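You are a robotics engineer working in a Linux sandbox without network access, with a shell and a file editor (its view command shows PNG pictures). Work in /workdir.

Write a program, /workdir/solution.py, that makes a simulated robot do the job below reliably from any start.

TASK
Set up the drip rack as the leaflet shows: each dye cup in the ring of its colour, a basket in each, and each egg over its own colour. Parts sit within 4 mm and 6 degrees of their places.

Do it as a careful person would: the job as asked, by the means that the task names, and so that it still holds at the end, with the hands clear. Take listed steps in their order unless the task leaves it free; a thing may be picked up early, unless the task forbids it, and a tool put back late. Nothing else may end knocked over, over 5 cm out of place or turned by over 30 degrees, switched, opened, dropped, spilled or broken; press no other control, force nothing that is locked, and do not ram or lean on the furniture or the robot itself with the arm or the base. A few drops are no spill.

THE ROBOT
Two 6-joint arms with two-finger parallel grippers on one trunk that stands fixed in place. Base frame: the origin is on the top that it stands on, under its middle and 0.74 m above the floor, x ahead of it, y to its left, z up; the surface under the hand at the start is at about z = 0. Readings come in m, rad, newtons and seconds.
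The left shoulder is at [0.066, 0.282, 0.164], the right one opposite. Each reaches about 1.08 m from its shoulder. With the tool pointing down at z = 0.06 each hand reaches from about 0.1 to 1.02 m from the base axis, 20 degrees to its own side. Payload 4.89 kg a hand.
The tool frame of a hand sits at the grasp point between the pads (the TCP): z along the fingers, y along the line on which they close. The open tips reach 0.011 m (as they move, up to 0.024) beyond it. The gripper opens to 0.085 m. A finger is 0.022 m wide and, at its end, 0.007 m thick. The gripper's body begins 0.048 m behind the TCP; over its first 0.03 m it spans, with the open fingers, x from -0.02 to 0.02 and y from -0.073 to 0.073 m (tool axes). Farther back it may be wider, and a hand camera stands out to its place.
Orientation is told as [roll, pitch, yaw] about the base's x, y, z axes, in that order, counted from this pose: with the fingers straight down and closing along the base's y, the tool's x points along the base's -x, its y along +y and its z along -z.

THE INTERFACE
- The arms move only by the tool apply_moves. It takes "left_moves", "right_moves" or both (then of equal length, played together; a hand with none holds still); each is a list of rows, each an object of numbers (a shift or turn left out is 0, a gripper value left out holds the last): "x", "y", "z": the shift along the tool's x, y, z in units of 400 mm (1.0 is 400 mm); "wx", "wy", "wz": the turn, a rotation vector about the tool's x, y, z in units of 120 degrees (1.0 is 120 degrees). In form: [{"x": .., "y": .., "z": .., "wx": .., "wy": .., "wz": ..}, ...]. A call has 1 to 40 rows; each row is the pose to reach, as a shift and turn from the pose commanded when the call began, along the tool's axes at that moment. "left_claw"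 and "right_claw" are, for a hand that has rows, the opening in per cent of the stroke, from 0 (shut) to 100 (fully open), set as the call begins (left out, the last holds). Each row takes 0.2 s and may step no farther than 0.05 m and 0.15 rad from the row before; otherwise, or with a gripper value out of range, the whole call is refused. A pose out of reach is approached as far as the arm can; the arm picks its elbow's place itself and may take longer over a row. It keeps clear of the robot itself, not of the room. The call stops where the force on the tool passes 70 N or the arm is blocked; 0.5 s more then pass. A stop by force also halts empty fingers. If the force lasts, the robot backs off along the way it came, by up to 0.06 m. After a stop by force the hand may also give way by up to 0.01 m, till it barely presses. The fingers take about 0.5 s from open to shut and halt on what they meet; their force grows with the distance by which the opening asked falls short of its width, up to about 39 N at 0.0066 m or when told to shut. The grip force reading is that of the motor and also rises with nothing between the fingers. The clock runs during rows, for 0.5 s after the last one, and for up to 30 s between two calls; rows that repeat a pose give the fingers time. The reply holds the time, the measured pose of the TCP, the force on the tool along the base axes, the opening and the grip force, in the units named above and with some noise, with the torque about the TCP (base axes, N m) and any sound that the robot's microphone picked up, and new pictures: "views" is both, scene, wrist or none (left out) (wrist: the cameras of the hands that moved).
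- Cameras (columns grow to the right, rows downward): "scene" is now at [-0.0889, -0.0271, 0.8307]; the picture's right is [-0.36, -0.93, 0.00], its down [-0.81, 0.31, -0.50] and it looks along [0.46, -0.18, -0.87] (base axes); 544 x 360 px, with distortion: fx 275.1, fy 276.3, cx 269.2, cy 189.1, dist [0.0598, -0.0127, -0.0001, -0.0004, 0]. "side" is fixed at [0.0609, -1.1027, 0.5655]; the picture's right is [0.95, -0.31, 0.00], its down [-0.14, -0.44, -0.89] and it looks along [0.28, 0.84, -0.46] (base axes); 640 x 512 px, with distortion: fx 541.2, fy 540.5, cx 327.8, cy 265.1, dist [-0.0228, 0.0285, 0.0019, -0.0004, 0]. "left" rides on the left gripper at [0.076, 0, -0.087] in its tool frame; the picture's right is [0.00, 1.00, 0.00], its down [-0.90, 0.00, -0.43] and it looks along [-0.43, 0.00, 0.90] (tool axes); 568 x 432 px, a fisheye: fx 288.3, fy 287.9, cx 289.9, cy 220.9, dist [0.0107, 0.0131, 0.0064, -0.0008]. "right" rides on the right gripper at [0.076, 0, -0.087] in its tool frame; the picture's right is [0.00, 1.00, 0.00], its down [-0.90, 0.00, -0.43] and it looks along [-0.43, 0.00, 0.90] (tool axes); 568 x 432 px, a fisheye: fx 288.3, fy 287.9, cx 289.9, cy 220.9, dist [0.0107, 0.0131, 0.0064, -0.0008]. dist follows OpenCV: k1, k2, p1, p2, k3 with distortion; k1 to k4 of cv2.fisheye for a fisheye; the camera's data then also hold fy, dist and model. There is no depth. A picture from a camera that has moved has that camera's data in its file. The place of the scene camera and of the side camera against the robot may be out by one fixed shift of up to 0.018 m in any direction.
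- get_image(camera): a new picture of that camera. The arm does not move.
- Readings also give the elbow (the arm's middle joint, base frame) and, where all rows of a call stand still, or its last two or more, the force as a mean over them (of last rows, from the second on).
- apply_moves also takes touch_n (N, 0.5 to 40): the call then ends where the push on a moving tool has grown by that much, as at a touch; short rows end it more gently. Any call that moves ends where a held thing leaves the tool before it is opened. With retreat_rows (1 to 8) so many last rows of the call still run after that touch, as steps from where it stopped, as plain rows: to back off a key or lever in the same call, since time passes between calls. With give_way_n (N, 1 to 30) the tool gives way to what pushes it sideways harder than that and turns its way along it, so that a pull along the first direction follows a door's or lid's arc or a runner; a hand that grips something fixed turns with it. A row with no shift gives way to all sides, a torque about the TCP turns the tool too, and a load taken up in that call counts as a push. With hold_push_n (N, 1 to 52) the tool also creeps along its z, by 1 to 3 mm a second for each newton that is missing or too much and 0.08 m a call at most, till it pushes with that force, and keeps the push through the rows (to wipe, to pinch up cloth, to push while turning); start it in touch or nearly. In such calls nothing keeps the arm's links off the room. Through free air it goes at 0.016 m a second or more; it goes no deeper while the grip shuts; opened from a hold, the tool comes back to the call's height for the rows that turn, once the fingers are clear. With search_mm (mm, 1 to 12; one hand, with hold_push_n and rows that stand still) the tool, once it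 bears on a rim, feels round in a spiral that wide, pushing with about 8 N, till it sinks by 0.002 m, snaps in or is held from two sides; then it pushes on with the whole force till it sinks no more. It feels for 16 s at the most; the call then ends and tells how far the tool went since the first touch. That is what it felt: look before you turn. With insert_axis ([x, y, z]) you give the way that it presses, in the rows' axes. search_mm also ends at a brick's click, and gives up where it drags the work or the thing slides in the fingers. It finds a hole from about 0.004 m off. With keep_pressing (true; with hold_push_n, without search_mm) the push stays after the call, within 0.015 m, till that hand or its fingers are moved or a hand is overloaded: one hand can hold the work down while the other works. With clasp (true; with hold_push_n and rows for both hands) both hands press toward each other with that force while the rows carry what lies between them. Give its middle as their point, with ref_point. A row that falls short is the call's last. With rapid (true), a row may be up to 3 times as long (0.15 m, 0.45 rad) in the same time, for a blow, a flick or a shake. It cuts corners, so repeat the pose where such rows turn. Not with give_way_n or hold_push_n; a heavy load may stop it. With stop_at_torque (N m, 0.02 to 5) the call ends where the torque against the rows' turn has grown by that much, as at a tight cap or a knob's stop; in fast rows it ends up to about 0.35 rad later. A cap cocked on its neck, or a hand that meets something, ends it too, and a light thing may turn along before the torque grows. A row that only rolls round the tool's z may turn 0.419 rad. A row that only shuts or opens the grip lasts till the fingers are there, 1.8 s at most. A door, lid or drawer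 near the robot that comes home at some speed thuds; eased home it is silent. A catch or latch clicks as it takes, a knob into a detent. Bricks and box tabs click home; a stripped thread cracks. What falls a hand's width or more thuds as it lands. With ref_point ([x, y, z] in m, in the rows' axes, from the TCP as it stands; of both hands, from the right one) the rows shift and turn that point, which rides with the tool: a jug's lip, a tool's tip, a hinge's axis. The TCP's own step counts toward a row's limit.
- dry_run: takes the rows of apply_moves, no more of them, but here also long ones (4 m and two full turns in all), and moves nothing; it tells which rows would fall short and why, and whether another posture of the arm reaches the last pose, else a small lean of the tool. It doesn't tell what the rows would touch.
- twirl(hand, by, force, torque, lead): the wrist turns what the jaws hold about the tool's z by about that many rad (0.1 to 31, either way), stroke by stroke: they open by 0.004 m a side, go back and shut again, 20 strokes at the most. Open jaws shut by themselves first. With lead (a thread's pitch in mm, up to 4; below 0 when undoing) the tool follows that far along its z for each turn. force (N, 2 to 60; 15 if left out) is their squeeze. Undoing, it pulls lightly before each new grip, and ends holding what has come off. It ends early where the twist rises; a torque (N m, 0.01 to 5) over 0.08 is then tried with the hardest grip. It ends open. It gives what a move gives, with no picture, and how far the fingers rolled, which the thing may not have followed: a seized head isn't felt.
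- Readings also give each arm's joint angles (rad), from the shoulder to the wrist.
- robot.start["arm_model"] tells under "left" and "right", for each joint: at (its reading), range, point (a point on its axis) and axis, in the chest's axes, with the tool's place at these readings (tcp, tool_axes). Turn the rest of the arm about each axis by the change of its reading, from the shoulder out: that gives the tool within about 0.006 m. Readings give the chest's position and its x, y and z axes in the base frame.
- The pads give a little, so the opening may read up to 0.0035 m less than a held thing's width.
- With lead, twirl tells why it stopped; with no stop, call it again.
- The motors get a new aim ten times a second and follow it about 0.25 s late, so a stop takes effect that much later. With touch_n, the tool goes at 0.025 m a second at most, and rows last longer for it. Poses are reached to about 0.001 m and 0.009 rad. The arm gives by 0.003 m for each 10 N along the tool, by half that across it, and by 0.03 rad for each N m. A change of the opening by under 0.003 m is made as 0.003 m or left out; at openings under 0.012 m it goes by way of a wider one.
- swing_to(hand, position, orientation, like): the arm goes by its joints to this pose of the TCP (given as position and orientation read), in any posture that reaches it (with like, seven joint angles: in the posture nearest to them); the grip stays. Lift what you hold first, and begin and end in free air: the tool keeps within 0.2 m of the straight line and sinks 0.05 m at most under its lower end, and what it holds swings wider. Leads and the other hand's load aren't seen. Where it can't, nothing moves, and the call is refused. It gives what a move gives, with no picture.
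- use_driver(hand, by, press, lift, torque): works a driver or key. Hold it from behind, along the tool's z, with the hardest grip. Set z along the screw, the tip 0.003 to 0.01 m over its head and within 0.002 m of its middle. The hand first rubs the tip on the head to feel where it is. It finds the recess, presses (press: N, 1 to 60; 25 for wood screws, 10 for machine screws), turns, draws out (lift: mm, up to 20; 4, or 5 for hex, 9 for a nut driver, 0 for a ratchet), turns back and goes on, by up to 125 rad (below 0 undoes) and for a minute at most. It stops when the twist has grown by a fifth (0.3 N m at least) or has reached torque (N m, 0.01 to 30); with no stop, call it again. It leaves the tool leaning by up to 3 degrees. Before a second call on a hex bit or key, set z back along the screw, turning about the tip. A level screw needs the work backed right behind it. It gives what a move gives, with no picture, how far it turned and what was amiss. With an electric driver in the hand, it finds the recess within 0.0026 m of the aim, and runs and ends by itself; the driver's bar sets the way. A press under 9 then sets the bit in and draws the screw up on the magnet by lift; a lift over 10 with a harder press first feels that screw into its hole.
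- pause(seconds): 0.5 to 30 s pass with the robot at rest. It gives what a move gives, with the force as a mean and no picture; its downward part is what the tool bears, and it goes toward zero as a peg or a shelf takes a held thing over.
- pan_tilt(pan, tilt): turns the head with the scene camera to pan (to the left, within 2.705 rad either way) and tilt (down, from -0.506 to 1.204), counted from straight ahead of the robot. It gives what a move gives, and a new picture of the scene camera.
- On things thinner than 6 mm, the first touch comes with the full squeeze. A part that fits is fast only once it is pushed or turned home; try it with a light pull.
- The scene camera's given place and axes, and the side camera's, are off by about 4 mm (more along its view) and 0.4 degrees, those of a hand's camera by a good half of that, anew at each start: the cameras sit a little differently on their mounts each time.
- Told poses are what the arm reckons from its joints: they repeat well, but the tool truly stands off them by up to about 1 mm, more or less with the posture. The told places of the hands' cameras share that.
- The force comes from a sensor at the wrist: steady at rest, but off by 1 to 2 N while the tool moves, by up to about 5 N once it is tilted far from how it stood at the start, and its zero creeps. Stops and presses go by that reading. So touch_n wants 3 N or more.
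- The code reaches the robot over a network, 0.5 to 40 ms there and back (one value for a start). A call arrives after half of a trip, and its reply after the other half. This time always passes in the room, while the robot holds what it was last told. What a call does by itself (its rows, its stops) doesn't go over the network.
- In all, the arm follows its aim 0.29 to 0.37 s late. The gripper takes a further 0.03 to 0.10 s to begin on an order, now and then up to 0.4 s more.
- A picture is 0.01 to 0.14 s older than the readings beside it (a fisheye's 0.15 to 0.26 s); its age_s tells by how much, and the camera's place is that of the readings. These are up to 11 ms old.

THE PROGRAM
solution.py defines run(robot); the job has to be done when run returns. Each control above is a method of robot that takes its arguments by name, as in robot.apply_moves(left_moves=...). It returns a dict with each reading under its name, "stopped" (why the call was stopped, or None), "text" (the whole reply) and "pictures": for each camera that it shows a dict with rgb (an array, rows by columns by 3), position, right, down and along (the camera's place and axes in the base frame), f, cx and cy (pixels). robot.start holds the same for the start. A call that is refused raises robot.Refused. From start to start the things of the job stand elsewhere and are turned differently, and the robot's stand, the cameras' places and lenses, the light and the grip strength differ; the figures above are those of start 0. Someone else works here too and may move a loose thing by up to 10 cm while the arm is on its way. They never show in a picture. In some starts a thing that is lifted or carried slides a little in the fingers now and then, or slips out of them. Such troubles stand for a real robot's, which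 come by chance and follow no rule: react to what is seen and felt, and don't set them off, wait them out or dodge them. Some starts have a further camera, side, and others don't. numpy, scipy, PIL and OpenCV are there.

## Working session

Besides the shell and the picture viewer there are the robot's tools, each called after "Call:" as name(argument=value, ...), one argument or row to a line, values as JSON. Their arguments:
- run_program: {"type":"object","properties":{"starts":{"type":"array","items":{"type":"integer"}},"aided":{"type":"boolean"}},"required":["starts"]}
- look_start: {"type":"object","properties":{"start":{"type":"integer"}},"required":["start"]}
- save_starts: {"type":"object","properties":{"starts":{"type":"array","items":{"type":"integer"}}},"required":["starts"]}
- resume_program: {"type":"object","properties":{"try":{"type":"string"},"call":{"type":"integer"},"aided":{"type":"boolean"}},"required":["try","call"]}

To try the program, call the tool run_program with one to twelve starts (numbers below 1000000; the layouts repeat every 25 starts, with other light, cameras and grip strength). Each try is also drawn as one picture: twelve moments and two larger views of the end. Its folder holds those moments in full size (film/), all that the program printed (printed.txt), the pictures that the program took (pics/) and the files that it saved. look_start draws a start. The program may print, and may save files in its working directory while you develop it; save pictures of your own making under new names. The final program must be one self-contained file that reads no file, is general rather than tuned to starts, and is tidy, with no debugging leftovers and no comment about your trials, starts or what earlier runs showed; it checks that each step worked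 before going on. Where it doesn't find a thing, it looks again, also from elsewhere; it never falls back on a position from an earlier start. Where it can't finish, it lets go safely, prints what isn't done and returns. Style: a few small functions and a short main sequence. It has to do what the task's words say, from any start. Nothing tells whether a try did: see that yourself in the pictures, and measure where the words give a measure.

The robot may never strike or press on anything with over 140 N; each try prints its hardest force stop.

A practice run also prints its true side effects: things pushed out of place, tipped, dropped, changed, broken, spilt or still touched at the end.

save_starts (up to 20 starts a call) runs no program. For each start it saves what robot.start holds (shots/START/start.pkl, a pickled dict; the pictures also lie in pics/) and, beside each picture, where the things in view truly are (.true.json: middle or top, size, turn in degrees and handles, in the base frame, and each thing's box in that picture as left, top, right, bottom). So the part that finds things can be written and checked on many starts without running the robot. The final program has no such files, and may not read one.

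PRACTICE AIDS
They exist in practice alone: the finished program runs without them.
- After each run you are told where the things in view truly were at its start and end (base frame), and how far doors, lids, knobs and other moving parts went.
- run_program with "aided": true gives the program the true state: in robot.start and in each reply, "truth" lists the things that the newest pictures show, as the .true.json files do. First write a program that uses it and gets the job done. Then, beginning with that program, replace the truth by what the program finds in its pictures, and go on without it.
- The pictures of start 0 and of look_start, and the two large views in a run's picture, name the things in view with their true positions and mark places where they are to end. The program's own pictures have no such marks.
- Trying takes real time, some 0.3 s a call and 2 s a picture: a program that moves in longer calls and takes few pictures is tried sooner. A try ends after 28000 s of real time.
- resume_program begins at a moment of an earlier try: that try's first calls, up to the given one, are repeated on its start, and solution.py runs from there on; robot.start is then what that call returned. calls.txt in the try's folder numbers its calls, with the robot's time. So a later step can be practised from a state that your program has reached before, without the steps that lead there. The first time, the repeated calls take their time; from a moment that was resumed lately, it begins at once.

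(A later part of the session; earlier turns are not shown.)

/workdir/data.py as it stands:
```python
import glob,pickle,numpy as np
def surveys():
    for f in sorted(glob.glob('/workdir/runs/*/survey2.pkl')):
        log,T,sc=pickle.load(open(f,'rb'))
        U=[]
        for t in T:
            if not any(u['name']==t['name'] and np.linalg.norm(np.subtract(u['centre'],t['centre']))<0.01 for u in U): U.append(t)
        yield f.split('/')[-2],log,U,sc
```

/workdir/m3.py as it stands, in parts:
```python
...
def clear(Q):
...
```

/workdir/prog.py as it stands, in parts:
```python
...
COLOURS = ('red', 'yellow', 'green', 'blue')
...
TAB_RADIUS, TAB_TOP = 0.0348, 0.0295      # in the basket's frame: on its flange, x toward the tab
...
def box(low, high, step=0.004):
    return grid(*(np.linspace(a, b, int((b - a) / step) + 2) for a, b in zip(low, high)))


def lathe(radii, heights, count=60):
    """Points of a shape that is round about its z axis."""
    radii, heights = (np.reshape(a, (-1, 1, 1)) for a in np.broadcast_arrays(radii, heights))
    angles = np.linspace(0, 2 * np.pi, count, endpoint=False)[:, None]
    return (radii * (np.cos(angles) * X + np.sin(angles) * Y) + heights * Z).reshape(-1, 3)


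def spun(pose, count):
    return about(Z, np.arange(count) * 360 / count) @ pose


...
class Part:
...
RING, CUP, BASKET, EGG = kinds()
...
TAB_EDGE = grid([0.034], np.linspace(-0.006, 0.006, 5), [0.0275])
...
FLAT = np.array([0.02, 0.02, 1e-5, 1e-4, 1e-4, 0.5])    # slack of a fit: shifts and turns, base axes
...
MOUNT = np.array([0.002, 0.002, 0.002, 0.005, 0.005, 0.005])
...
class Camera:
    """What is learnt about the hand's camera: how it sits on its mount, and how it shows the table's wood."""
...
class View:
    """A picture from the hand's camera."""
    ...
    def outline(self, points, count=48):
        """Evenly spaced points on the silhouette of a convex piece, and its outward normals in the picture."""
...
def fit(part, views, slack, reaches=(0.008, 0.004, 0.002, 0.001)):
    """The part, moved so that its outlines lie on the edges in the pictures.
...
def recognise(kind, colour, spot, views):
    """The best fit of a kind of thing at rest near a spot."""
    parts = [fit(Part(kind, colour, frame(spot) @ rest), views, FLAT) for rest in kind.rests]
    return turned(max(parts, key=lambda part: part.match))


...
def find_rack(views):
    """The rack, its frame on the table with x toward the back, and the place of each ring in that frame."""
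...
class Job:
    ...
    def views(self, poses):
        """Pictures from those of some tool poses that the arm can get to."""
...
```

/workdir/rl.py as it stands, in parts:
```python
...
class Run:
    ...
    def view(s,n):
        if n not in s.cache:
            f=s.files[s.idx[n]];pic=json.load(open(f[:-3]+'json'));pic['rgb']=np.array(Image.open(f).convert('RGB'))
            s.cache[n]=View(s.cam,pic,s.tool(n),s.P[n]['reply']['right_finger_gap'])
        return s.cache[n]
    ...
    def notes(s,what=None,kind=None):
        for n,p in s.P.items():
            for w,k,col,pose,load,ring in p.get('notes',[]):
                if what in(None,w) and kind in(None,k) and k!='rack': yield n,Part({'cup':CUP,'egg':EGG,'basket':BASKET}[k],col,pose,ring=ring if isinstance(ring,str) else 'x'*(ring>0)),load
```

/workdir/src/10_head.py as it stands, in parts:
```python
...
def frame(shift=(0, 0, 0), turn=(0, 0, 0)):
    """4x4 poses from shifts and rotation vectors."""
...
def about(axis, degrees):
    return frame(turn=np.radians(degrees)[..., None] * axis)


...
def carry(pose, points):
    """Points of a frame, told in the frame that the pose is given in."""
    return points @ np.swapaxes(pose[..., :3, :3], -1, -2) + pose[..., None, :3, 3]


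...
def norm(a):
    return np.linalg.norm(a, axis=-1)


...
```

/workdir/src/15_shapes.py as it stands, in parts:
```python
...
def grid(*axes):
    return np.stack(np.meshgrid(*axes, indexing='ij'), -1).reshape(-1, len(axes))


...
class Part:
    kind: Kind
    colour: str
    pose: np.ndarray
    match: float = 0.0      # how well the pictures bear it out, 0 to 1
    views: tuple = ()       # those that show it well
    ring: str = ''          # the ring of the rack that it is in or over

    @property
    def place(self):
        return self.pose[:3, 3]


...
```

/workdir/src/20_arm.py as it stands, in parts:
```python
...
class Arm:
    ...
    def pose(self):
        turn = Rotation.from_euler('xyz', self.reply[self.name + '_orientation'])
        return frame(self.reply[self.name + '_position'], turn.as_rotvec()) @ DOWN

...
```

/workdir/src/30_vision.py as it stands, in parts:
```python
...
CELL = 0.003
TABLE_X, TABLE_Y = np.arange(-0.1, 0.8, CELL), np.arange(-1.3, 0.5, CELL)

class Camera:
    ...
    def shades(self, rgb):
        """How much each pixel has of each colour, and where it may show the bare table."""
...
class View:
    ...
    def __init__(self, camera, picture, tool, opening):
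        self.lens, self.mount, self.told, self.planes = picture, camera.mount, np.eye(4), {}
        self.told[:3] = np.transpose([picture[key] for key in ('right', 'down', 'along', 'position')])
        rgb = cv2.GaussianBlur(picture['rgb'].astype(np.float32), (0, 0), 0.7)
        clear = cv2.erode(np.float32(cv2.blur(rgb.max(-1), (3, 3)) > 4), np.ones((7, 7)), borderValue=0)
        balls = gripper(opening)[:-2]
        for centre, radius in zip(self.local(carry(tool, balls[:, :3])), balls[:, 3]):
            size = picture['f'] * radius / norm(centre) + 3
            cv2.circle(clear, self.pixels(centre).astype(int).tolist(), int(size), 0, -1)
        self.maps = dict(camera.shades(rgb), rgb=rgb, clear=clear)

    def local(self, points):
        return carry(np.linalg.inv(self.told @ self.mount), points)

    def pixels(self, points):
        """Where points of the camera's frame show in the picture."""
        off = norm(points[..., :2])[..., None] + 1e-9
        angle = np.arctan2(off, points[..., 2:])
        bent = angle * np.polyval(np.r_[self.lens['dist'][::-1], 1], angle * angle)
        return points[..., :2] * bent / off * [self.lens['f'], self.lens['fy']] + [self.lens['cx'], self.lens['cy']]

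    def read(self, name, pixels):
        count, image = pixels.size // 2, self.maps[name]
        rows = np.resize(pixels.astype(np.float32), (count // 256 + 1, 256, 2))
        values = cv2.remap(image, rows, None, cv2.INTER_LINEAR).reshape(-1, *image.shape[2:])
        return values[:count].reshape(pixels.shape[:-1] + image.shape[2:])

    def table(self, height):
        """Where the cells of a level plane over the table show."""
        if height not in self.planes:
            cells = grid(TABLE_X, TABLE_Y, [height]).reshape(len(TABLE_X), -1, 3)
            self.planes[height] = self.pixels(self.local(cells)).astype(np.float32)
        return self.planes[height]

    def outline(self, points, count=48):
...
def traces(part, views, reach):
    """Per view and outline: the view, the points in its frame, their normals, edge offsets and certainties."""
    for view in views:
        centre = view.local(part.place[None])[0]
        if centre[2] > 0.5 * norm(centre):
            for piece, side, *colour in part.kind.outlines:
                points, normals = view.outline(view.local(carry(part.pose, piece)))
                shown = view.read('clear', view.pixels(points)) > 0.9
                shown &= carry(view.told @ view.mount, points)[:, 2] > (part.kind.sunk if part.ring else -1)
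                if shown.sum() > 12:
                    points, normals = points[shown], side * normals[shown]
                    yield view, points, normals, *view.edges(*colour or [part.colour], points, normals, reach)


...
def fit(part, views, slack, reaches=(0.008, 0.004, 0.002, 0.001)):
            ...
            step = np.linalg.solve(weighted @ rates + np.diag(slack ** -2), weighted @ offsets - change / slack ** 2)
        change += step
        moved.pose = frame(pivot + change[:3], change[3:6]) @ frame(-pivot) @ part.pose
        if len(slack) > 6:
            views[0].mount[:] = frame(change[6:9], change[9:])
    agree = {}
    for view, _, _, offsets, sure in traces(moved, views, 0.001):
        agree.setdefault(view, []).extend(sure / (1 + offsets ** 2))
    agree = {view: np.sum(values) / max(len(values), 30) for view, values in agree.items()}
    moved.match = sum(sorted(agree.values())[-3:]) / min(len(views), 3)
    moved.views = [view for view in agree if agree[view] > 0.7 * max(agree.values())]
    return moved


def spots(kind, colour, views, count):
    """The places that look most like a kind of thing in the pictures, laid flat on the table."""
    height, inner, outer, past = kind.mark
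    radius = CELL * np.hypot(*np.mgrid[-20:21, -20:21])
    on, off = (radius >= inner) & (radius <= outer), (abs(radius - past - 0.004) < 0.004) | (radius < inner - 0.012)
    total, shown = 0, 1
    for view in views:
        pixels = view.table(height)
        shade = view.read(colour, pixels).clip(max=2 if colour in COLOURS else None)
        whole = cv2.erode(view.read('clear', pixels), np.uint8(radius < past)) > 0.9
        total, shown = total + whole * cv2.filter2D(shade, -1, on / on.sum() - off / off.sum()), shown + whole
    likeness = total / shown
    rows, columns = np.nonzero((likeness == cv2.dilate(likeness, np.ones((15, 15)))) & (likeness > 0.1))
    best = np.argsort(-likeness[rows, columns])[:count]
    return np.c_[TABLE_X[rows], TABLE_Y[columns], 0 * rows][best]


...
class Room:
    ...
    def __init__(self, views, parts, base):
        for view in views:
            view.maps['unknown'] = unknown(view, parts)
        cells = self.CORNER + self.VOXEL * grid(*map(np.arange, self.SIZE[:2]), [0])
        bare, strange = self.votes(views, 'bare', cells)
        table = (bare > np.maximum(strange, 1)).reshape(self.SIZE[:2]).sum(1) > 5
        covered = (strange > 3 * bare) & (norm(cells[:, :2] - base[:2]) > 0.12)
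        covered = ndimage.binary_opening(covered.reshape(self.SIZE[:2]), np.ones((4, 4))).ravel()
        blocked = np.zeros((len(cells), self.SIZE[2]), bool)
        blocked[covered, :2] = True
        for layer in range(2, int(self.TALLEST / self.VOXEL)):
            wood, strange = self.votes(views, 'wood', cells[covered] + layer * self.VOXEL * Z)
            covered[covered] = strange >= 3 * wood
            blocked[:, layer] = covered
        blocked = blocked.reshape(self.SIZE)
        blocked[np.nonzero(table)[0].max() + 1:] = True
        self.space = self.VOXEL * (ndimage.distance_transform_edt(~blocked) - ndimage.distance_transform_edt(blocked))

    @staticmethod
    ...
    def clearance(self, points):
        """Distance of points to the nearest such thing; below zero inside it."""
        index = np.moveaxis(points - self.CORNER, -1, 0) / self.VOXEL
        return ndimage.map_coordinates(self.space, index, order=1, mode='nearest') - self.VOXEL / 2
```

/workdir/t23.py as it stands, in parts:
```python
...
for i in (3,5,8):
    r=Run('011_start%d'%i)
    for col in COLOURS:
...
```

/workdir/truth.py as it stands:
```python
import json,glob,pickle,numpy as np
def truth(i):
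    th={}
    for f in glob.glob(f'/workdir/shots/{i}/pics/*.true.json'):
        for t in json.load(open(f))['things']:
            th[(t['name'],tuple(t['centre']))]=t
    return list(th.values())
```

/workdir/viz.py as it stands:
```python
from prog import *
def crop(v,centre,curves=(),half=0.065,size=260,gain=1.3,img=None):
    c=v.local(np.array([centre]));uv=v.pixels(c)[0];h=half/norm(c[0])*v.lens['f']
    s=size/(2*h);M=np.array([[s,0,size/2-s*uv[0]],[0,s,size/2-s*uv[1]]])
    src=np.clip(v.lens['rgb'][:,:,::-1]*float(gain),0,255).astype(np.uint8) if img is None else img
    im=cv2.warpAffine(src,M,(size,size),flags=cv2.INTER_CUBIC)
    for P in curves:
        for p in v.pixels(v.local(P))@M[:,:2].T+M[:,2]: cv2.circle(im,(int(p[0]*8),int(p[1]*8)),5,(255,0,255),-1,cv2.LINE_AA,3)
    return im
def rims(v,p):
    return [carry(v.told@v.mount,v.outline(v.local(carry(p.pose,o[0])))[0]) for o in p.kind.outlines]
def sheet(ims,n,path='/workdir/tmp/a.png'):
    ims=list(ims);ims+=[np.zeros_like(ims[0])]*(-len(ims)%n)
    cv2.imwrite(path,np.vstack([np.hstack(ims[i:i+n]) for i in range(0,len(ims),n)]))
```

```bash
cd /workdir
grep -E "blue cup" runs/014_start12/log.txt | cut -c1-120; grep -A3 "plan blue cup" runs/014_start2/log.txt | cut -c1-120; sed -n '115,119p' runs/014_start2/calls.txt | cut -c1-250; grep -E "dyaw -?1[0-9][0-9]" runs/014_start{9,15}/log.txt | cut -c1-130|head -4; ls runs/014_start15/pics | tail -12 | tr '\n' ' '; ls runs/014_start12/pics | grep png | tr '\n' ' ' | tail -c 800
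```

```text
#126 t281 plan blue cup at [0.589 0.224 0.037] -> blue  cost 8.7 grip (0.0675, -15, 0) lean 15
  #129 locate blue cup m0.38 err [ 3.  -3.4 -0.5] tilt 0.0/0 
  #131 locate blue cup m0.29 err [ 2.6 -3.9 -0.5] tilt 0.0/0 
  #131 MISHAP the blue cup has gone
#164 t357 plan blue cup at [0.589 0.224 0.037] -> blue  cost 8.0 grip (0.0675, -15, 0) lean 15
  #166 locate blue cup m0.38 err [ 3.1 -3.5 -0.5] tilt 0.0/0 
  #168 locate blue cup m0.30 err [ 2.6 -3.3 -0.5] tilt 0.0/0 
  #168 MISHAP the blue cup has gone
#201 t437 plan blue cup at [0.589 0.224 0.037] -> blue  cost 8.9 grip (0.0675, 0, 0) lean 0
  #203 locate blue cup m0.80 err [ 0.1 -2.  -0.5] tilt 0.0/0 
  #205 locate blue cup m0.66 err [ 0.3 -1.9 -0.5] tilt 0.0/0 
  #205 grip blue cup m0.55 err [ 0.3 -1.9 -0.5] tilt 0.0/0 
  #210 load blue cup m0.51 err [-0.5 -2.   0.2] tilt 0.5/0  | held err [ 0.3 -0.5  1.2] tilt 0.1/0 gap 66.9 F19
  #212 load blue cup m0.57 err [-0.9 -1.5 -0.4] tilt 0.4/0  | held err [-0.6 -0.7  0.7] tilt 0.3/0 gap 66.9 F18
  #214 load blue cup m0.55 err [-0.9 -1.4  0.2] tilt 0.7/0  | held err [-0.6 -0.8  1. ] tilt 0.3/0 gap 66.9 F19
#111 t236 plan blue cup at [0.639 0.183 0.037] -> blue  cost 8.9 grip (0.0675, 0, 0) lean 0
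  #113 locate blue cup m0.81 err [ 0.9  0.8 -0.5] tilt 0.0/0 
  #115 locate blue cup m0.65 err [ 1.   1.4 -0.5] tilt 0.0/0 
  #115 grip blue cup m0.65 err [ 1.   1.4 -0.5] tilt 0.0/0 
115 249.1 s apply_moves
116 250.0 s apply_moves
117 252.5 s apply_moves
118 253.6 s apply_moves
119 255.9 s apply_moves
runs/014_start9/log.txt:  #183 locate white basket m0.75 err [-2.  -1.6 -0.5] tilt 0.0/0 dyaw 179.0 
runs/014_start9/log.txt:  #185 locate white basket m0.55 err [-3.  -2.8 -0.5] tilt 0.0/0 dyaw 179.0 
runs/014_start9/log.txt:  #185 grip white basket m0.87 err [-3.  -2.8 -0.5] tilt 0.0/0 dyaw 178.0 
runs/014_start9/log.txt:  #190 load white basket m0.41 err [-0.5 -1.   1.6] tilt 0.2/0 dyaw 179.0  | held err [-3.4 -2.2 -0.4] til
244_right.json 244_right.png 247_right.json 247_right.png 249_right.json 249_right.png 252_right.json 252_right.png 254_right.json 254_right.png 259_right.json 259_right.png g 086_right.png 089_right.png 091_right.png 094_right.png 100_right.png 103_right.png 106_right.png 115_right.png 117_right.png 121_right.png 123_right.png 126_right.png 128_right.png 133_right.png 136_right.png 138_right.png 146_right.png 148_right.png 152_right.png 154_right.png 158_right.png 160_right.png 167_right.png 169_right.png 171_right.png 173_right.png 176_right.png 178_right.png 180_right.png 183_right.png 186_right.png 188_right.png 190_right.png 192_right.png 194_right.png 196_right.png 199_right.png 201_right.png 207_right.png 210_right.png 212_right.png 214_right.png 216_right.png 218_right.png 220_right.png 224_right.png 226_right.png 228_right.png 230_right.png 232_right.png 234_right.png 236_right.png 239_right.png 241_right.png 247_right.png 249_right.png 251_right.png 
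```

View /workdir/runs/014_start14/film.png

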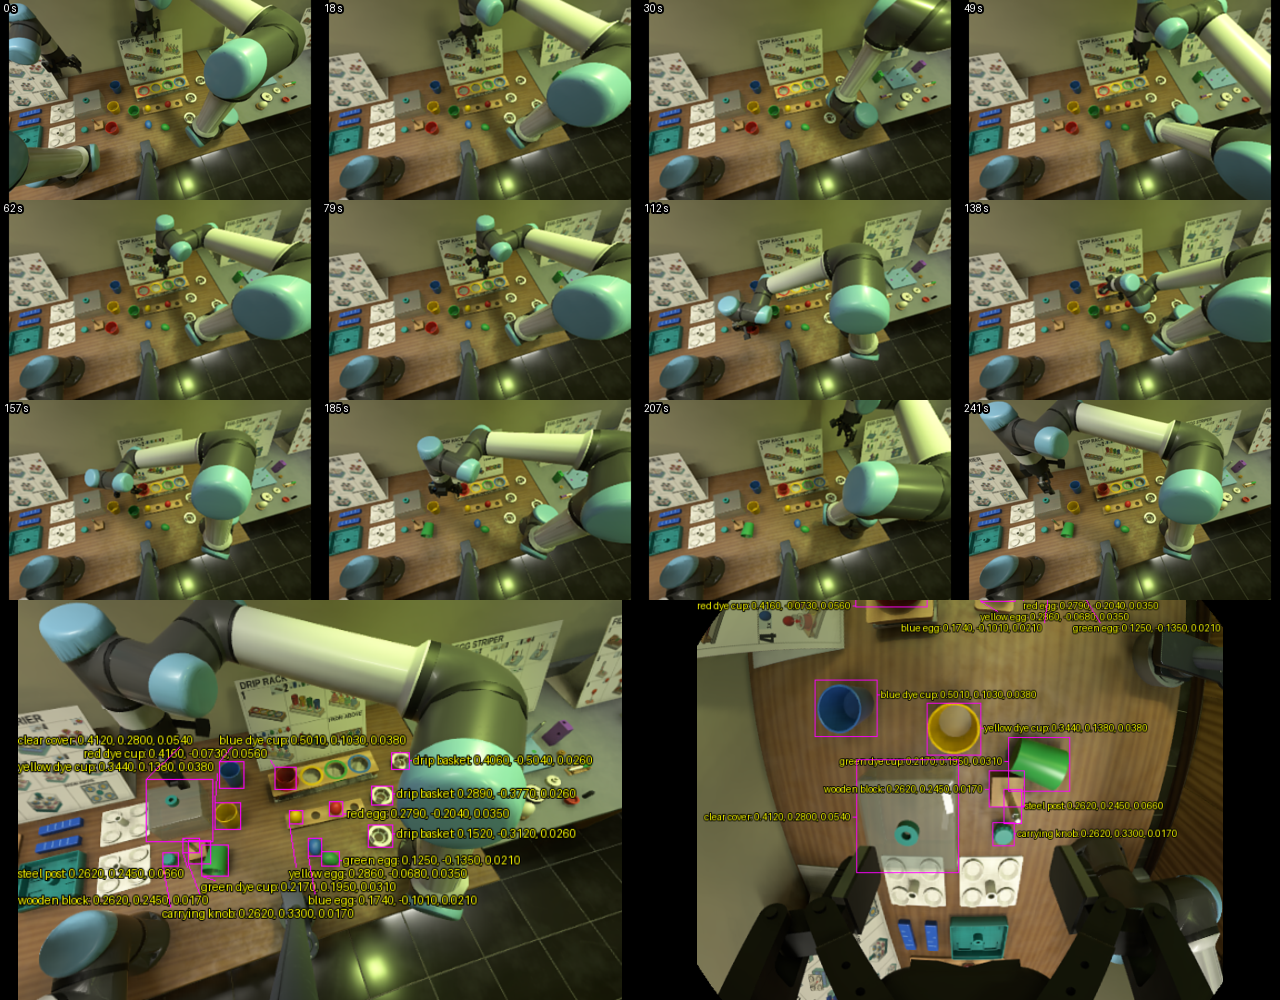

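```bash
cd /workdir && cat > raw.py <<'E'
"""pictures of a run without log.pkl: by order of the looks in log.txt"""
from viz import *
import json,glob,os
from PIL import Image
def load(d,k,cam=None):
    f='/workdir/runs/%s/pics/%03d_right.png'%(d,k);pic=json.load(open(f[:-3]+'json'));pic['rgb']=np.array(Image.open(f).convert('RGB'))
    T=np.eye(4);T[:3]=np.transpose([pic[k] for k in('right','down','along','position')])
    C=np.eye(4);C[:3]=np.transpose([[0,1,0],[-.9,0,-.43],[-.43,0,.9],[.076,0,-.087]])
    return View(cam or Camera(),pic,T@np.linalg.inv(C),.085)
def numbers(d): return sorted(int(os.path.basename(f)[:3]) for f in glob.glob('/workdir/runs/%s/pics/*_right.png'%d))[1:]
E
python - <<'E'
from raw import *
ims=[]
N=numbers('014_start12');print(N[40:52])
for k in N:
    v=load('014_start12',k) if 160<k<172 else None
    if v is not None and norm(v.told[:2,3]-[.589,.224])<.15:
        p=Part(CUP,'blue',frame([.589,.224,.0375]));f=fit(p,[v],FLAT);print(k,f.match,f.place)
        ims+=[crop(v,p.place,rims(v,f),half=.09,size=300,gain=2.5),crop(v,p.place,half=.09,size=300,img=cv2.cvtColor(np.uint8(v.maps['blue']*80),8))]
for d,c in (('014_start15',[.246,-.309,.0215]),('014_start9',[.239,-.397,.0215])):
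    V=[load(d,k) for k in numbers(d)[:18]];p=recognise(BASKET,'white',np.array(c)*[1,1,0],V);print(len(p.views),np.degrees(np.arctan2(p.pose[1,0],p.pose[0,0])))
    ims+=[crop(v,p.place,[carry(p.pose,TAB_EDGE)],half=.07,size=300) for v in p.views[:4]]
sheet(ims[:12],4)
E
python -c "
from truth import truth
for i in (9,15): print([(t['centre'],t['yaw']) for t in truth(i) if t['name']=='drip basket'])"
```

```text
[138, 146, 148, 152, 154, 158, 160, 167, 169, 171, 173, 176]
169 0.47429608772364124 [0.59025778 0.22526041 0.03749999]
2 57.99999502602182
4 -176.0007127063418
[([0.241, -0.396, 0.026], 94.0), ([0.379, -0.508, 0.026], 91.0), ([0.397, -0.412, 0.026], 85.0), ([0.611, -0.435, 0.026], 57.0)]
[([0.119, -0.224, 0.026], -22.0), ([0.229, -0.425, 0.026], 122.0), ([0.246, -0.308, 0.026], 88.0), ([0.451, -0.437, 0.026], -58.0)]
```

View /workdir/tmp/a.png

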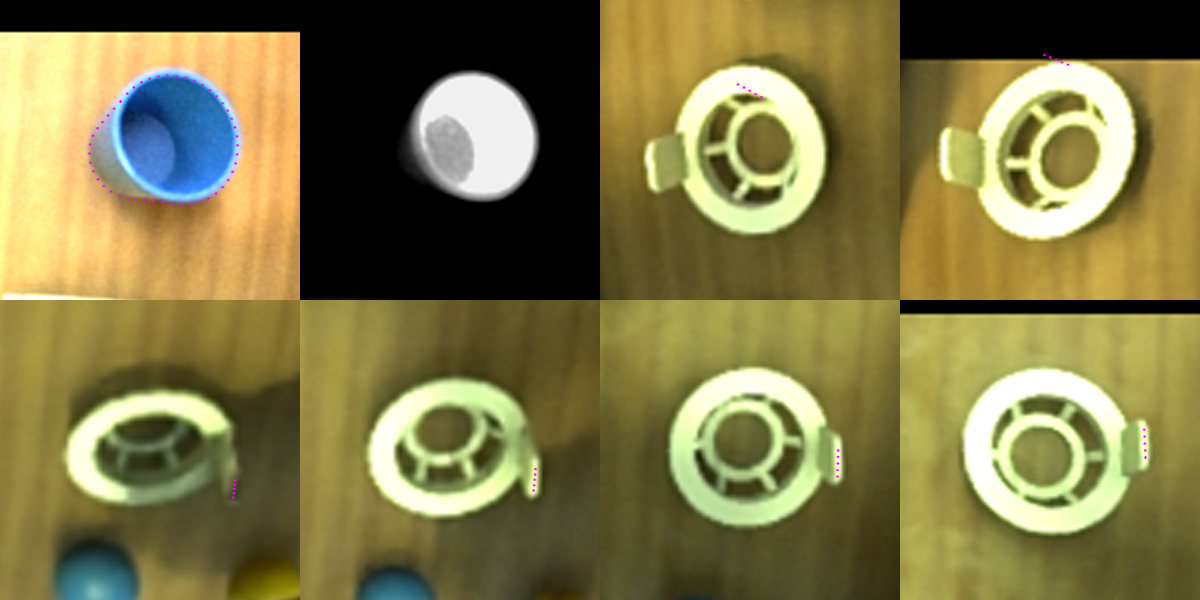

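```bash
cd /workdir && cat > sub.py <<'E'
def sub(path,*pairs):
    s=open(path).read()
    for a,b in pairs:
        assert s.count(a)==1,(path,a,s.count(a))
        s=s.replace(a,b)
    open(path,'w').write(s)
E
python - <<'E'
from sub import sub
sub('src/30_vision.py',
("TABLE_X, TABLE_Y = np.arange(-0.1, 0.8, CELL), np.arange(-1.3, 0.5, CELL)","TABLE = np.array([-0.1, -1.3, 0]), (300, 600)       # the corner of the table's map, and its cells along x and y"),
("self.lens, self.mount, self.told, self.planes = picture, camera.mount, np.eye(4), {}","self.lens, self.mount, self.told = picture, camera.mount, np.eye(4)"),
("        self.maps = dict(camera.shades(rgb), rgb=rgb, clear=clear)","        self.maps = {name: np.int16(100 * image) for name, image in dict(camera.shades(rgb), rgb=rgb, clear=clear).items()}"),
("        return values[:count].reshape(pixels.shape[:-1] + image.shape[2:])","        return values[:count].reshape(pixels.shape[:-1] + image.shape[2:]) * np.float32(0.01)"),
('''        if height not in self.planes:
            cells = grid(TABLE_X, TABLE_Y, [height]).reshape(len(TABLE_X), -1, 3)
            self.planes[height] = self.pixels(self.local(cells)).astype(np.float32)
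        return self.planes[height]
''','''        corner, size = TABLE
        coarse = corner + CELL * grid(*(np.arange(2, count, 5) for count in size), [height / CELL])
        return cv2.resize(np.float32(self.pixels(self.local(coarse))).reshape(size[0] // 5, -1, 2), size[::-1])
'''),
("    return np.c_[TABLE_X[rows], TABLE_Y[columns], 0 * rows][best]","    return TABLE[0] + CELL * np.c_[rows, columns, 0 * rows][best]"),
("    moved.views = [view for view in agree if agree[view] > 0.7 * max(agree.values())]\n",""),
("    agree = {view: np.sum(values) / max(len(values), 30) for view, values in agree.items()}\n    moved.match = sum(sorted(agree.values())[-3:]) / min(len(views), 3)",
 "    moved.match = sum(sorted(sum(values) / max(len(values), 30) for values in agree.values())[-3:]) / min(len(views), 3)"),
('''        blocked = np.zeros((len(cells), self.SIZE[2]), bool)
        blocked[covered, :2] = True
''','''        tops = 2 * covered
'''),
('''            blocked[:, layer] = covered
        blocked = blocked.reshape(self.SIZE)
        blocked[np.nonzero(table)[0].max() + 1:] = True
        self.space = self.VOXEL * (ndimage.distance_transform_edt(~blocked) - ndimage.distance_transform_edt(blocked))
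''','''            tops += covered
        tops = tops.reshape(self.SIZE[:2])
        tops[np.nonzero(table)[0].max() + 1:] = 2 * self.SIZE[2]
        self.space = np.full(self.SIZE, np.inf, np.float32)
        for layer in range(self.SIZE[2]):
            beside = ndimage.distance_transform_edt(tops <= layer)[..., None]
            self.space[..., layer:] = np.minimum(self.space[..., layer:], np.hypot(beside, np.arange(self.SIZE[2] - layer)))
            self.space[..., layer] -= np.minimum(ndimage.distance_transform_edt(tops > layer), tops - layer).clip(0)
'''),
("        return ndimage.map_coordinates(self.space, index, order=1, mode='nearest') - self.VOXEL / 2","        return self.VOXEL * (ndimage.map_coordinates(self.space, index, order=1, mode='nearest') - 0.5)"),
)
sub('src/15_shapes.py',("    views: tuple = ()       # those that show it well\n",""))
sub('src/50_job.py',("        for view in views:\n            view.planes.clear()\n",""))
E
sh build.sh; cat t19.py | head -30; cat t1.py; ls runs/009_start400 runs/008_start100
```

```text
from rl import *
C=pickle.load(open('tmp/tabs.pkl','rb'))
res={}
for tag,k,pose,V in C:
    poses=pose@spun(np.eye(4),6);S={}
    def add(key,s): S[key]=S.get(key,0)+np.array(s)/len(V)
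    for v in V:
        rgb=v.maps['rgb'].astype(np.float32);L=np.log(rgb+4);v.maps={'log':L,'clear':v.maps['clear'].astype(np.float32),'white':2*np.minimum(L[...,0],L[...,2]+.3)}
        fl=np.median(v.read('white',v.pixels(v.local(carry(pose,lathe(0.032,0))))))
        for top in (.0285,.0275,.0265):
          for R in (.0348,.034):
            px=v.pixels(v.local(carry(poses,grid([R],np.linspace(-.006,.006,5),[top]))))
            d=np.where(v.read('clear',px)>.9,v.read('white',px)-fl,0).mean(1)
            w=np.clip(d+.7,-1.5,0);add(('old',top,R),w)
            G=[];tab=box((R-.0015,-.01,0),(R+.0015,.01,top+.001))
            for P in poses:
                pts,nrm=v.outline(v.local(carry(P,tab)));z=carry(np.linalg.inv(P)@v.told@v.mount,pts)[:,2];px=v.pixels(pts)
                g=np.max([norm(v.read('log',px+(o+.8)*nrm)-v.read('log',px+(o-.8)*nrm)) for o in(-.5,0,.5)],0)*(v.read('clear',px)>.9)
                G.append(g[z>.006])
            e=np.array([np.minimum(g/.3,1).mean() for g in G]);add(('edge',top,R),e);add(('both',top,R),e+w/2)
        v.maps=None
    for key,s in S.items(): res.setdefault(key,[]).append((s[0]-s[1:].max(),tag))
for key,m in sorted(res.items()): print(key,'median %.2f'%np.median([a for a,b in m]),' '.join('%.2f:%s'%(a,b) for a,b in sorted(m)[:6]))
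from data import *;from prog import *
import time,sys
def tr(T,kind,col):
    n={'cup':col+' dye cup','egg':col+' egg','basket':'drip basket'}.get(kind.name)
    return [t for t in T if t['name']==n]
def prep(log,T):
    cam=Camera();mount=cam.mount
    V=[View(cam,c,p,0.085) for c,p in log]
    rack,slots=find_rack(V[:14]);m0=rack.match
    rack=fit(rack,V,np.r_[FLAT,MOUNT])
    for v in V: v.planes={}
    r=[t for t in T if t['name']=='drip rack'][0]
    return V,rack,'rack %.2f>%.2f err %s yaw %.2f mount %s %s'%(m0,rack.match,((rack.place-[*r['centre'][:2],0])*1e3).round(1),np.degrees(rotvec(rack.pose)[2]),(mount[:3,3]*1e3).round(1),np.degrees(rotvec(mount)).round(2))
if __name__=='__main__':
  for name,log,T,sc in surveys():
    if len(sys.argv)>1 and not any(name.endswith(a) for a in sys.argv[1:]): continue
    t0=time.time();V,rack,msg=prep(log,T)
    print(name,msg)
    for kind in (CUP,EGG,BASKET):
        out=[]
        for col in (COLOURS if kind is not BASKET else ['white']):
            S=spots(kind,col,V,8 if kind is BASKET else 2)
            for s in S:
                p=recognise(kind,col,s,V)
                tt=tr(T,kind,col)
                t=min(tt,key=lambda t:norm(p.place[:2]-t['centre'][:2])) if tt else None
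                d=norm(p.place[:2]-t['centre'][:2]) if t else 9
                if d<0.02:
                    e=''
                    if kind in(EGG,BASKET):
                        ax=p.pose[:3,2 if kind is EGG else 0];yaw=[v for k,v in t.items() if 'yaw' in k or 'turn' in k][0]
                        e='/%d°'%((np.degrees(np.arctan2(ax[1],ax[0]))-yaw-(90 if kind is BASKET else 0)+180)%360-180) if abs(ax[2])<.7 else '/up%+d'%round(ax[2])
                    out.append('%s%.2f:%.1f%s'%(col[0].upper(),p.match,d*1e3,e))
                elif p.match>0.3: out.append('(%.2f)'%p.match)
        print('  ',kind.name,' '.join(out))
    print('  %.1fs'%(time.time()-t0))
runs/008_start100:
calls.txt
film
film.png
pics
printed.txt
solution.py
survey.pkl

runs/009_start400:
calls.txt
film
film.png
pics
printed.txt
solution.py
survey2.pkl
```

```bash
cd /workdir && cat > mk_tabs.py <<'E'
from rl import *
from data import surveys
import copy
def mini(v,c):
    q=v.local(np.array([c]))[0]
    if q[2]<0.5*norm(q): return None
    u=v.pixels(q[None])[0].astype(int);h=int(.06*v.lens['f']/norm(q))+6
    if not(0<=u[0]<568 and 0<=u[1]<432): return None
    x0,y0=max(u[0]-h,0),max(u[1]-h,0);w=copy.copy(v)
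    w.maps={k:v.maps[k][y0:u[1]+h,x0:u[0]+h].copy() for k in('rgb','white','clear','wood')}
    w.lens=dict(v.lens,cx=v.lens['cx']-x0,cy=v.lens['cy']-y0,rgb=v.lens['rgb'][y0:u[1]+h,x0:u[0]+h].copy());return w
def case(tag,t,V,ring=''):
    c=np.array(t['centre'])-[0,0,.004];M=[m for m in (mini(v,c) for v in V) if m]
    if not M or t['tilt']>2: return
    p=fit(Part(BASKET,'white',frame(c)@about(Z,t['yaw']+90),ring=ring),M,FLAT)
    if p.match>.3: C.append((tag,p,M))
C=[]
for name,log,T,sc in surveys():
    if len(log)<18: continue
    cam=Camera();V=[View(cam,c,p,0.085) for c,p in log];rack,slots=find_rack(V[:14]);fit(rack,V,np.r_[FLAT,MOUNT])
    for t in T:
        if t['name']=='drip basket': case('survey '+name[-3:],t,V[:14])
for i in range(2,9):
    r=Run('011_start%d'%i);ns=list(r.P);V=[r.view(n) for n in ns[:14]];seen=[]
    for n in ns[:14]:
        for t in r.P[n]['truth']:
            if t['name']=='drip basket' and t['centre'] not in seen: seen.append(t['centre']);case('survey %d'%i,t,V)
    r.cache={}
    for n,p,load in r.notes('grip','basket'):
        case('near %d'%i,r.truth(n,'drip basket',p.place),[r.view(ns[ns.index(n)-1]),r.view(n)]);r.cache={}
    for col in COLOURS:
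        g=[n for n,p in r.P.items() if p.get('tag')==('egg',col)]
        if g: case('around %d'%i,r.truth(g[-1],'drip basket',(r.L['rack']@frame(r.L['slots'][col]+.1*Z))[:3,3]),[r.view(n) for n in g],col);r.cache={}
pickle.dump([(a,p.pose,p.ring,M) for a,p,M in C],open('tmp/tabs2.pkl','wb'));print(Counter(a.split()[0] for a,p,M in C))
E
python mk_tabs.py && ls -la tmp/tabs2.pkl && cat > t24.py <<'E'
from rl import *
C=pickle.load(open('tmp/tabs2.pkl','rb'))
res={}
TAB=box((TAB_RADIUS-.0015,-.01,0),(TAB_RADIUS+.0015,.01,TAB_TOP-.001))
for tag,pose,ring,V in C:
    poses=pose@spun(np.eye(4),6);S={}
    def add(key,s): S[key]=S.get(key,0)+np.array(s)
    for v in V:
        def white(P):
            px=v.pixels(v.local(P));return np.where(v.read('clear',px)>.9,v.read('white',px),np.nan)
        fl=np.nanmedian(white(carry(pose,lathe(0.032,0))))
        if np.isnan(fl): continue
        top=white(carry(poses,TAB_EDGE))-fl
        w=np.clip(np.nan_to_num(top).mean(1)+.7,-1.5,0);add('old',w)
        for up in (.004,.006):
            above=white(carry(poses,TAB_EDGE+up*Z))-fl
            d=np.clip(np.nan_to_num(top-above),-1,1).mean(1);add(('step',up),d);add(('step+old',up),d+w)
        E=[];O=[]
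        for P in poses:
            pts,nrm=v.outline(v.local(carry(P,TAB)));z=carry(np.linalg.inv(P)@v.told@v.mount,pts)[:,2];px=v.pixels(pts)
            L=lambda p:np.log(v.read('rgb',p)+4);tan=nrm[:,::-1]*[1,-1];ok=(v.read('clear',px)>.9)&(z>.006)
            g=np.max([norm(L(px+(o+.8)*nrm)-L(px+(o-.8)*nrm))-norm(L(px+o*nrm+.8*tan)-L(px+o*nrm-.8*tan)) for o in(-.7,0,.7)],0)
            O.append(np.sum(np.clip(g/.3,0,1)*ok)/max(ok.sum(),15))
        add('edge',O);add('edge+old',np.array(O)+w/2);add('all',np.array(O)+w/2+d/2)
    for key,s in S.items(): res.setdefault((tag.split()[0],str(key)),[]).append(((s[0]-s[1:].max())/len(V),tag.split()[1]))
for key,m in sorted(res.items()): print(key,'median %.2f'%np.median([a for a,b in m]),' '.join('%.2f:%s'%(a,b) for a,b in sorted(m)[:6]))
E
python t24.py 2>&1 | grep -v -i warn
```

```text
Counter({'survey': 76, 'near': 27, 'around': 18})
-rw-r--r-- 1 agent agent 123646921 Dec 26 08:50 tmp/tabs2.pkl
  fl=np.nanmedian(white(carry(pose,lathe(0.032,0))))
('around', "('step', 0.004)") median -0.37 -1.20:6 -0.85:3 -0.66:8 -0.53:6 -0.52:5 -0.48:6
('around', "('step', 0.006)") median -0.30 -1.05:6 -0.79:3 -0.60:8 -0.59:5 -0.48:8 -0.46:6
('around', "('step+old', 0.004)") median 0.08 -0.46:3 -0.36:6 -0.23:8 -0.16:5 -0.07:6 -0.07:5
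('around', "('step+old', 0.006)") median 0.10 -0.40:3 -0.21:6 -0.21:8 -0.16:5 -0.08:6 -0.05:5
('around', 'all') median 0.40 0.02:6 0.03:8 0.09:3 0.10:8 0.21:5 0.26:4
('around', 'edge') median 0.24 0.01:6 0.06:8 0.11:8 0.15:4 0.17:4 0.19:4
('around', 'edge+old') median 0.39 0.14:8 0.20:4 0.20:8 0.22:4 0.25:4 0.25:6
('around', 'old') median 0.15 -0.34:8 -0.02:4 0.01:8 0.04:8 0.04:4 0.07:5
('near', "('step', 0.004)") median 0.43 -0.40:6 -0.31:5 -0.28:4 -0.20:7 -0.17:5 -0.17:3
('near', "('step', 0.006)") median 0.55 -0.43:6 -0.40:5 -0.17:7 -0.17:3 -0.12:5 -0.00:4
('near', "('step+old', 0.004)") median 0.50 -0.40:6 -0.30:3 -0.25:5 -0.12:7 -0.08:7 -0.08:7
('near', "('step+old', 0.006)") median 0.69 -0.44:6 -0.33:5 -0.33:3 -0.06:7 0.13:5 0.16:7
('near', 'all') median 0.59 -0.14:3 0.01:6 0.11:5 0.28:7 0.29:7 0.33:7
('near', 'edge') median 0.25 -0.15:3 0.05:5 0.09:7 0.14:4 0.19:8 0.20:4
('near', 'edge+old') median 0.31 -0.07:3 0.01:5 0.09:7 0.17:4 0.17:8 0.20:8
('near', 'old') median 0.00 -0.16:3 -0.09:6 -0.08:5 -0.06:3 -0.04:8 0.00:3
('survey', "('step', 0.004)") median 0.04 -0.25:8 -0.23:566 -0.19:5 -0.17:3 -0.16:3 -0.16:7
('survey', "('step', 0.006)") median 0.15 -0.19:566 -0.14:3 -0.12:8 -0.12:452 -0.10:7 -0.09:3
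('survey', "('step+old', 0.004)") median 0.48 -0.19:566 -0.08:6 -0.04:566 0.01:3 0.08:8 0.12:5
('survey', "('step+old', 0.006)") median 0.59 -0.09:566 0.00:566 0.05:6 0.08:3 0.21:452 0.21:5
('survey', 'all') median 0.62 0.18:688 0.24:566 0.28:5 0.29:566 0.30:3 0.31:452
('survey', 'edge') median 0.30 0.04:688 0.11:688 0.12:620 0.14:4 0.16:2 0.17:566
('survey', 'edge+old') median 0.52 0.07:688 0.24:5 0.24:5 0.24:620 0.26:566 0.28:566
('survey', 'old') median 0.41 -0.08:5 -0.04:566 -0.02:540 0.00:6 0.08:688 0.12:5
```

```bash
cd /workdir && cat > t25.py <<'E'
from rl import *;from viz import *
C=pickle.load(open('tmp/tabs2.pkl','rb'))
TAB=box((TAB_RADIUS-.0015,-.01,0),(TAB_RADIUS+.0015,.01,TAB_TOP-.001))
ims=[]
for tag,pose,ring,V in C:
    if tag in('near 3','near 5'): U=V[1:]
    elif tag=='around 6': U=V[:2]
    else: continue
    for v in U: ims.append(crop(v,carry(pose,np.array([[.02,0,.008]]))[0],[carry(v.told@v.mount,v.outline(v.local(carry(pose,TAB)),24)[0])],half=.04,size=240,gain=1.1))
sheet(ims[:15],5)
E
python t25.py
```

```text
(no output)
```

View /workdir/tmp/a.png

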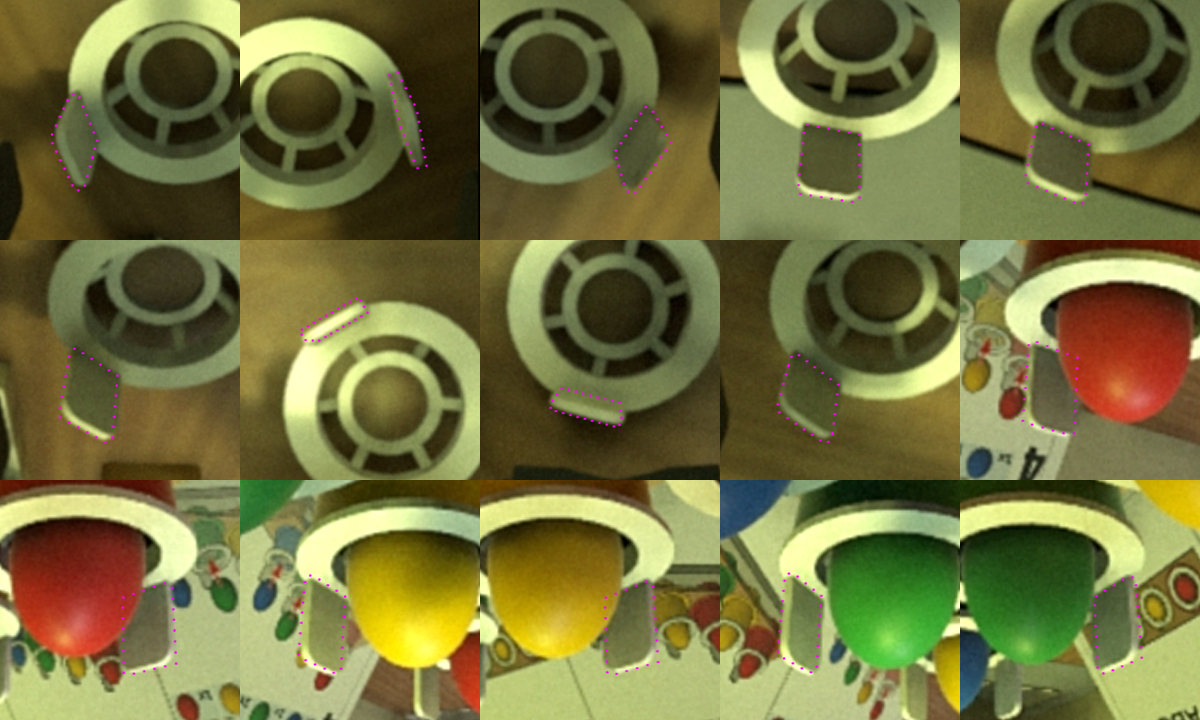

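```bash
cd /workdir && cat > t24.py <<'E'
from rl import *
import warnings;warnings.simplefilter('ignore')
C=pickle.load(open('tmp/tabs2.pkl','rb'))
res={}
TAB=np.r_[grid([.0336,.036],[-.0095,.0095],[0,.026]),grid([.0336,.036],[-.0065,.0065],[.029])]
for tag,pose,ring,V in C:
    poses=pose@spun(np.eye(4),6);S={}
    def add(key,s): S[key]=S.get(key,0)+np.array(s)
    for v in V:
        def white(P):
            px=v.pixels(v.local(P));return np.where(v.read('clear',px)>.9,v.read('white',px),np.nan)
        fl=np.nanmedian(white(carry(pose,lathe(0.032,0))))
        if np.isnan(fl): continue
        top=white(carry(poses,TAB_EDGE))-fl
        w=np.clip(np.nan_to_num(top).mean(1)+.7,-1.5,0)
        for st in (.8,1.3):
          for span in (.7,1.2):
            G=[]
            for P in poses:
                pts,nrm=v.outline(v.local(carry(P,TAB)));z=carry(np.linalg.inv(P)@v.told@v.mount,pts)[:,2];px=v.pixels(pts)
                L=lambda p:np.log(v.read('rgb',p)+4);tan=nrm[:,::-1]*[1,-1];ok=(v.read('clear',px)>.9)
                g=np.max([norm(L(px+(o+st)*nrm)-L(px+(o-st)*nrm))-norm(L(px+o*nrm+st*tan)-L(px+o*nrm-st*tan)) for o in(-span,0,span)],0)
                G.append((g,ok,z))
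            for sat in (.12,.25):
              for zm in (-1,.003):
                O=np.array([np.sum(np.clip(g/sat,0,1)*ok*(z>zm))/max((ok&(z>zm)).sum(),15) for g,ok,z in G])
                for k in (0,.3): add((st,span,sat,zm,k),O+k*w)
    for key,s in S.items(): res.setdefault(key,{}).setdefault(tag.split()[0],[]).append((s[0]-s[1:].max())/len(V))
for key,m in sorted(res.items(),key=lambda kv:-sum(np.sort(a)[:3].sum() for a in kv[1].values()))[:32:2]: print(key,' | '.join('%s %.2f '%(t,np.median(a))+' '.join('%.2f'%x for x in sorted(a)[:3]) for t,a in m.items()))
E
python t24.py
```

```text
(0.8, 1.2, 0.12, 0.003, 0.3) survey 0.38 0.08 0.18 0.20 | near 0.39 0.03 0.18 0.19 | around 0.49 0.24 0.26 0.26
(1.3, 0.7, 0.12, 0.003, 0.3) survey 0.39 0.07 0.16 0.19 | near 0.36 0.03 0.17 0.18 | around 0.47 0.23 0.23 0.25
(1.3, 1.2, 0.25, 0.003, 0.3) survey 0.38 0.04 0.14 0.16 | near 0.35 -0.01 0.16 0.16 | around 0.50 0.23 0.24 0.26
(1.3, 0.7, 0.25, 0.003, 0.3) survey 0.40 0.07 0.16 0.18 | near 0.36 -0.01 0.11 0.15 | around 0.44 0.20 0.21 0.22
(0.8, 0.7, 0.12, -1, 0.3) survey 0.34 0.05 0.13 0.15 | near 0.30 0.08 0.12 0.15 | around 0.38 0.16 0.21 0.23
(0.8, 1.2, 0.25, 0.003, 0.3) survey 0.40 0.08 0.18 0.18 | near 0.35 -0.05 0.06 0.12 | around 0.45 0.20 0.21 0.24
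(0.8, 0.7, 0.25, 0.003, 0.3) survey 0.42 0.08 0.19 0.19 | near 0.34 -0.05 0.04 0.11 | around 0.36 0.19 0.19 0.19
(0.8, 0.7, 0.12, 0.003, 0) survey 0.28 0.07 0.12 0.15 | near 0.29 -0.01 0.10 0.12 | around 0.30 0.15 0.20 0.20
(1.3, 0.7, 0.12, 0.003, 0) survey 0.25 0.01 0.09 0.10 | near 0.28 -0.01 0.14 0.15 | around 0.34 0.14 0.20 0.21
(1.3, 0.7, 0.25, 0.003, 0) survey 0.27 0.04 0.10 0.11 | near 0.30 -0.05 0.09 0.13 | around 0.30 0.14 0.19 0.21
(0.8, 1.2, 0.12, -1, 0) survey 0.18 -0.02 0.04 0.04 | near 0.27 0.11 0.16 0.17 | around 0.28 0.11 0.15 0.18
(0.8, 0.7, 0.25, -1, 0.3) survey 0.34 0.03 0.13 0.14 | near 0.26 -0.04 0.04 0.07 | around 0.35 0.16 0.19 0.19
(0.8, 1.2, 0.25, 0.003, 0) survey 0.28 0.05 0.10 0.13 | near 0.31 -0.10 0.05 0.12 | around 0.31 0.13 0.17 0.18
(1.3, 1.2, 0.12, -1, 0) survey 0.16 -0.04 0.00 0.02 | near 0.25 0.11 0.16 0.16 | around 0.29 0.12 0.13 0.18
(1.3, 1.2, 0.25, -1, 0) survey 0.17 -0.04 0.02 0.02 | near 0.24 0.05 0.09 0.10 | around 0.28 0.11 0.15 0.16
(0.8, 1.2, 0.25, -1, 0) survey 0.19 -0.01 0.04 0.04 | near 0.23 0.00 0.03 0.09 | around 0.28 0.08 0.16 0.16
```

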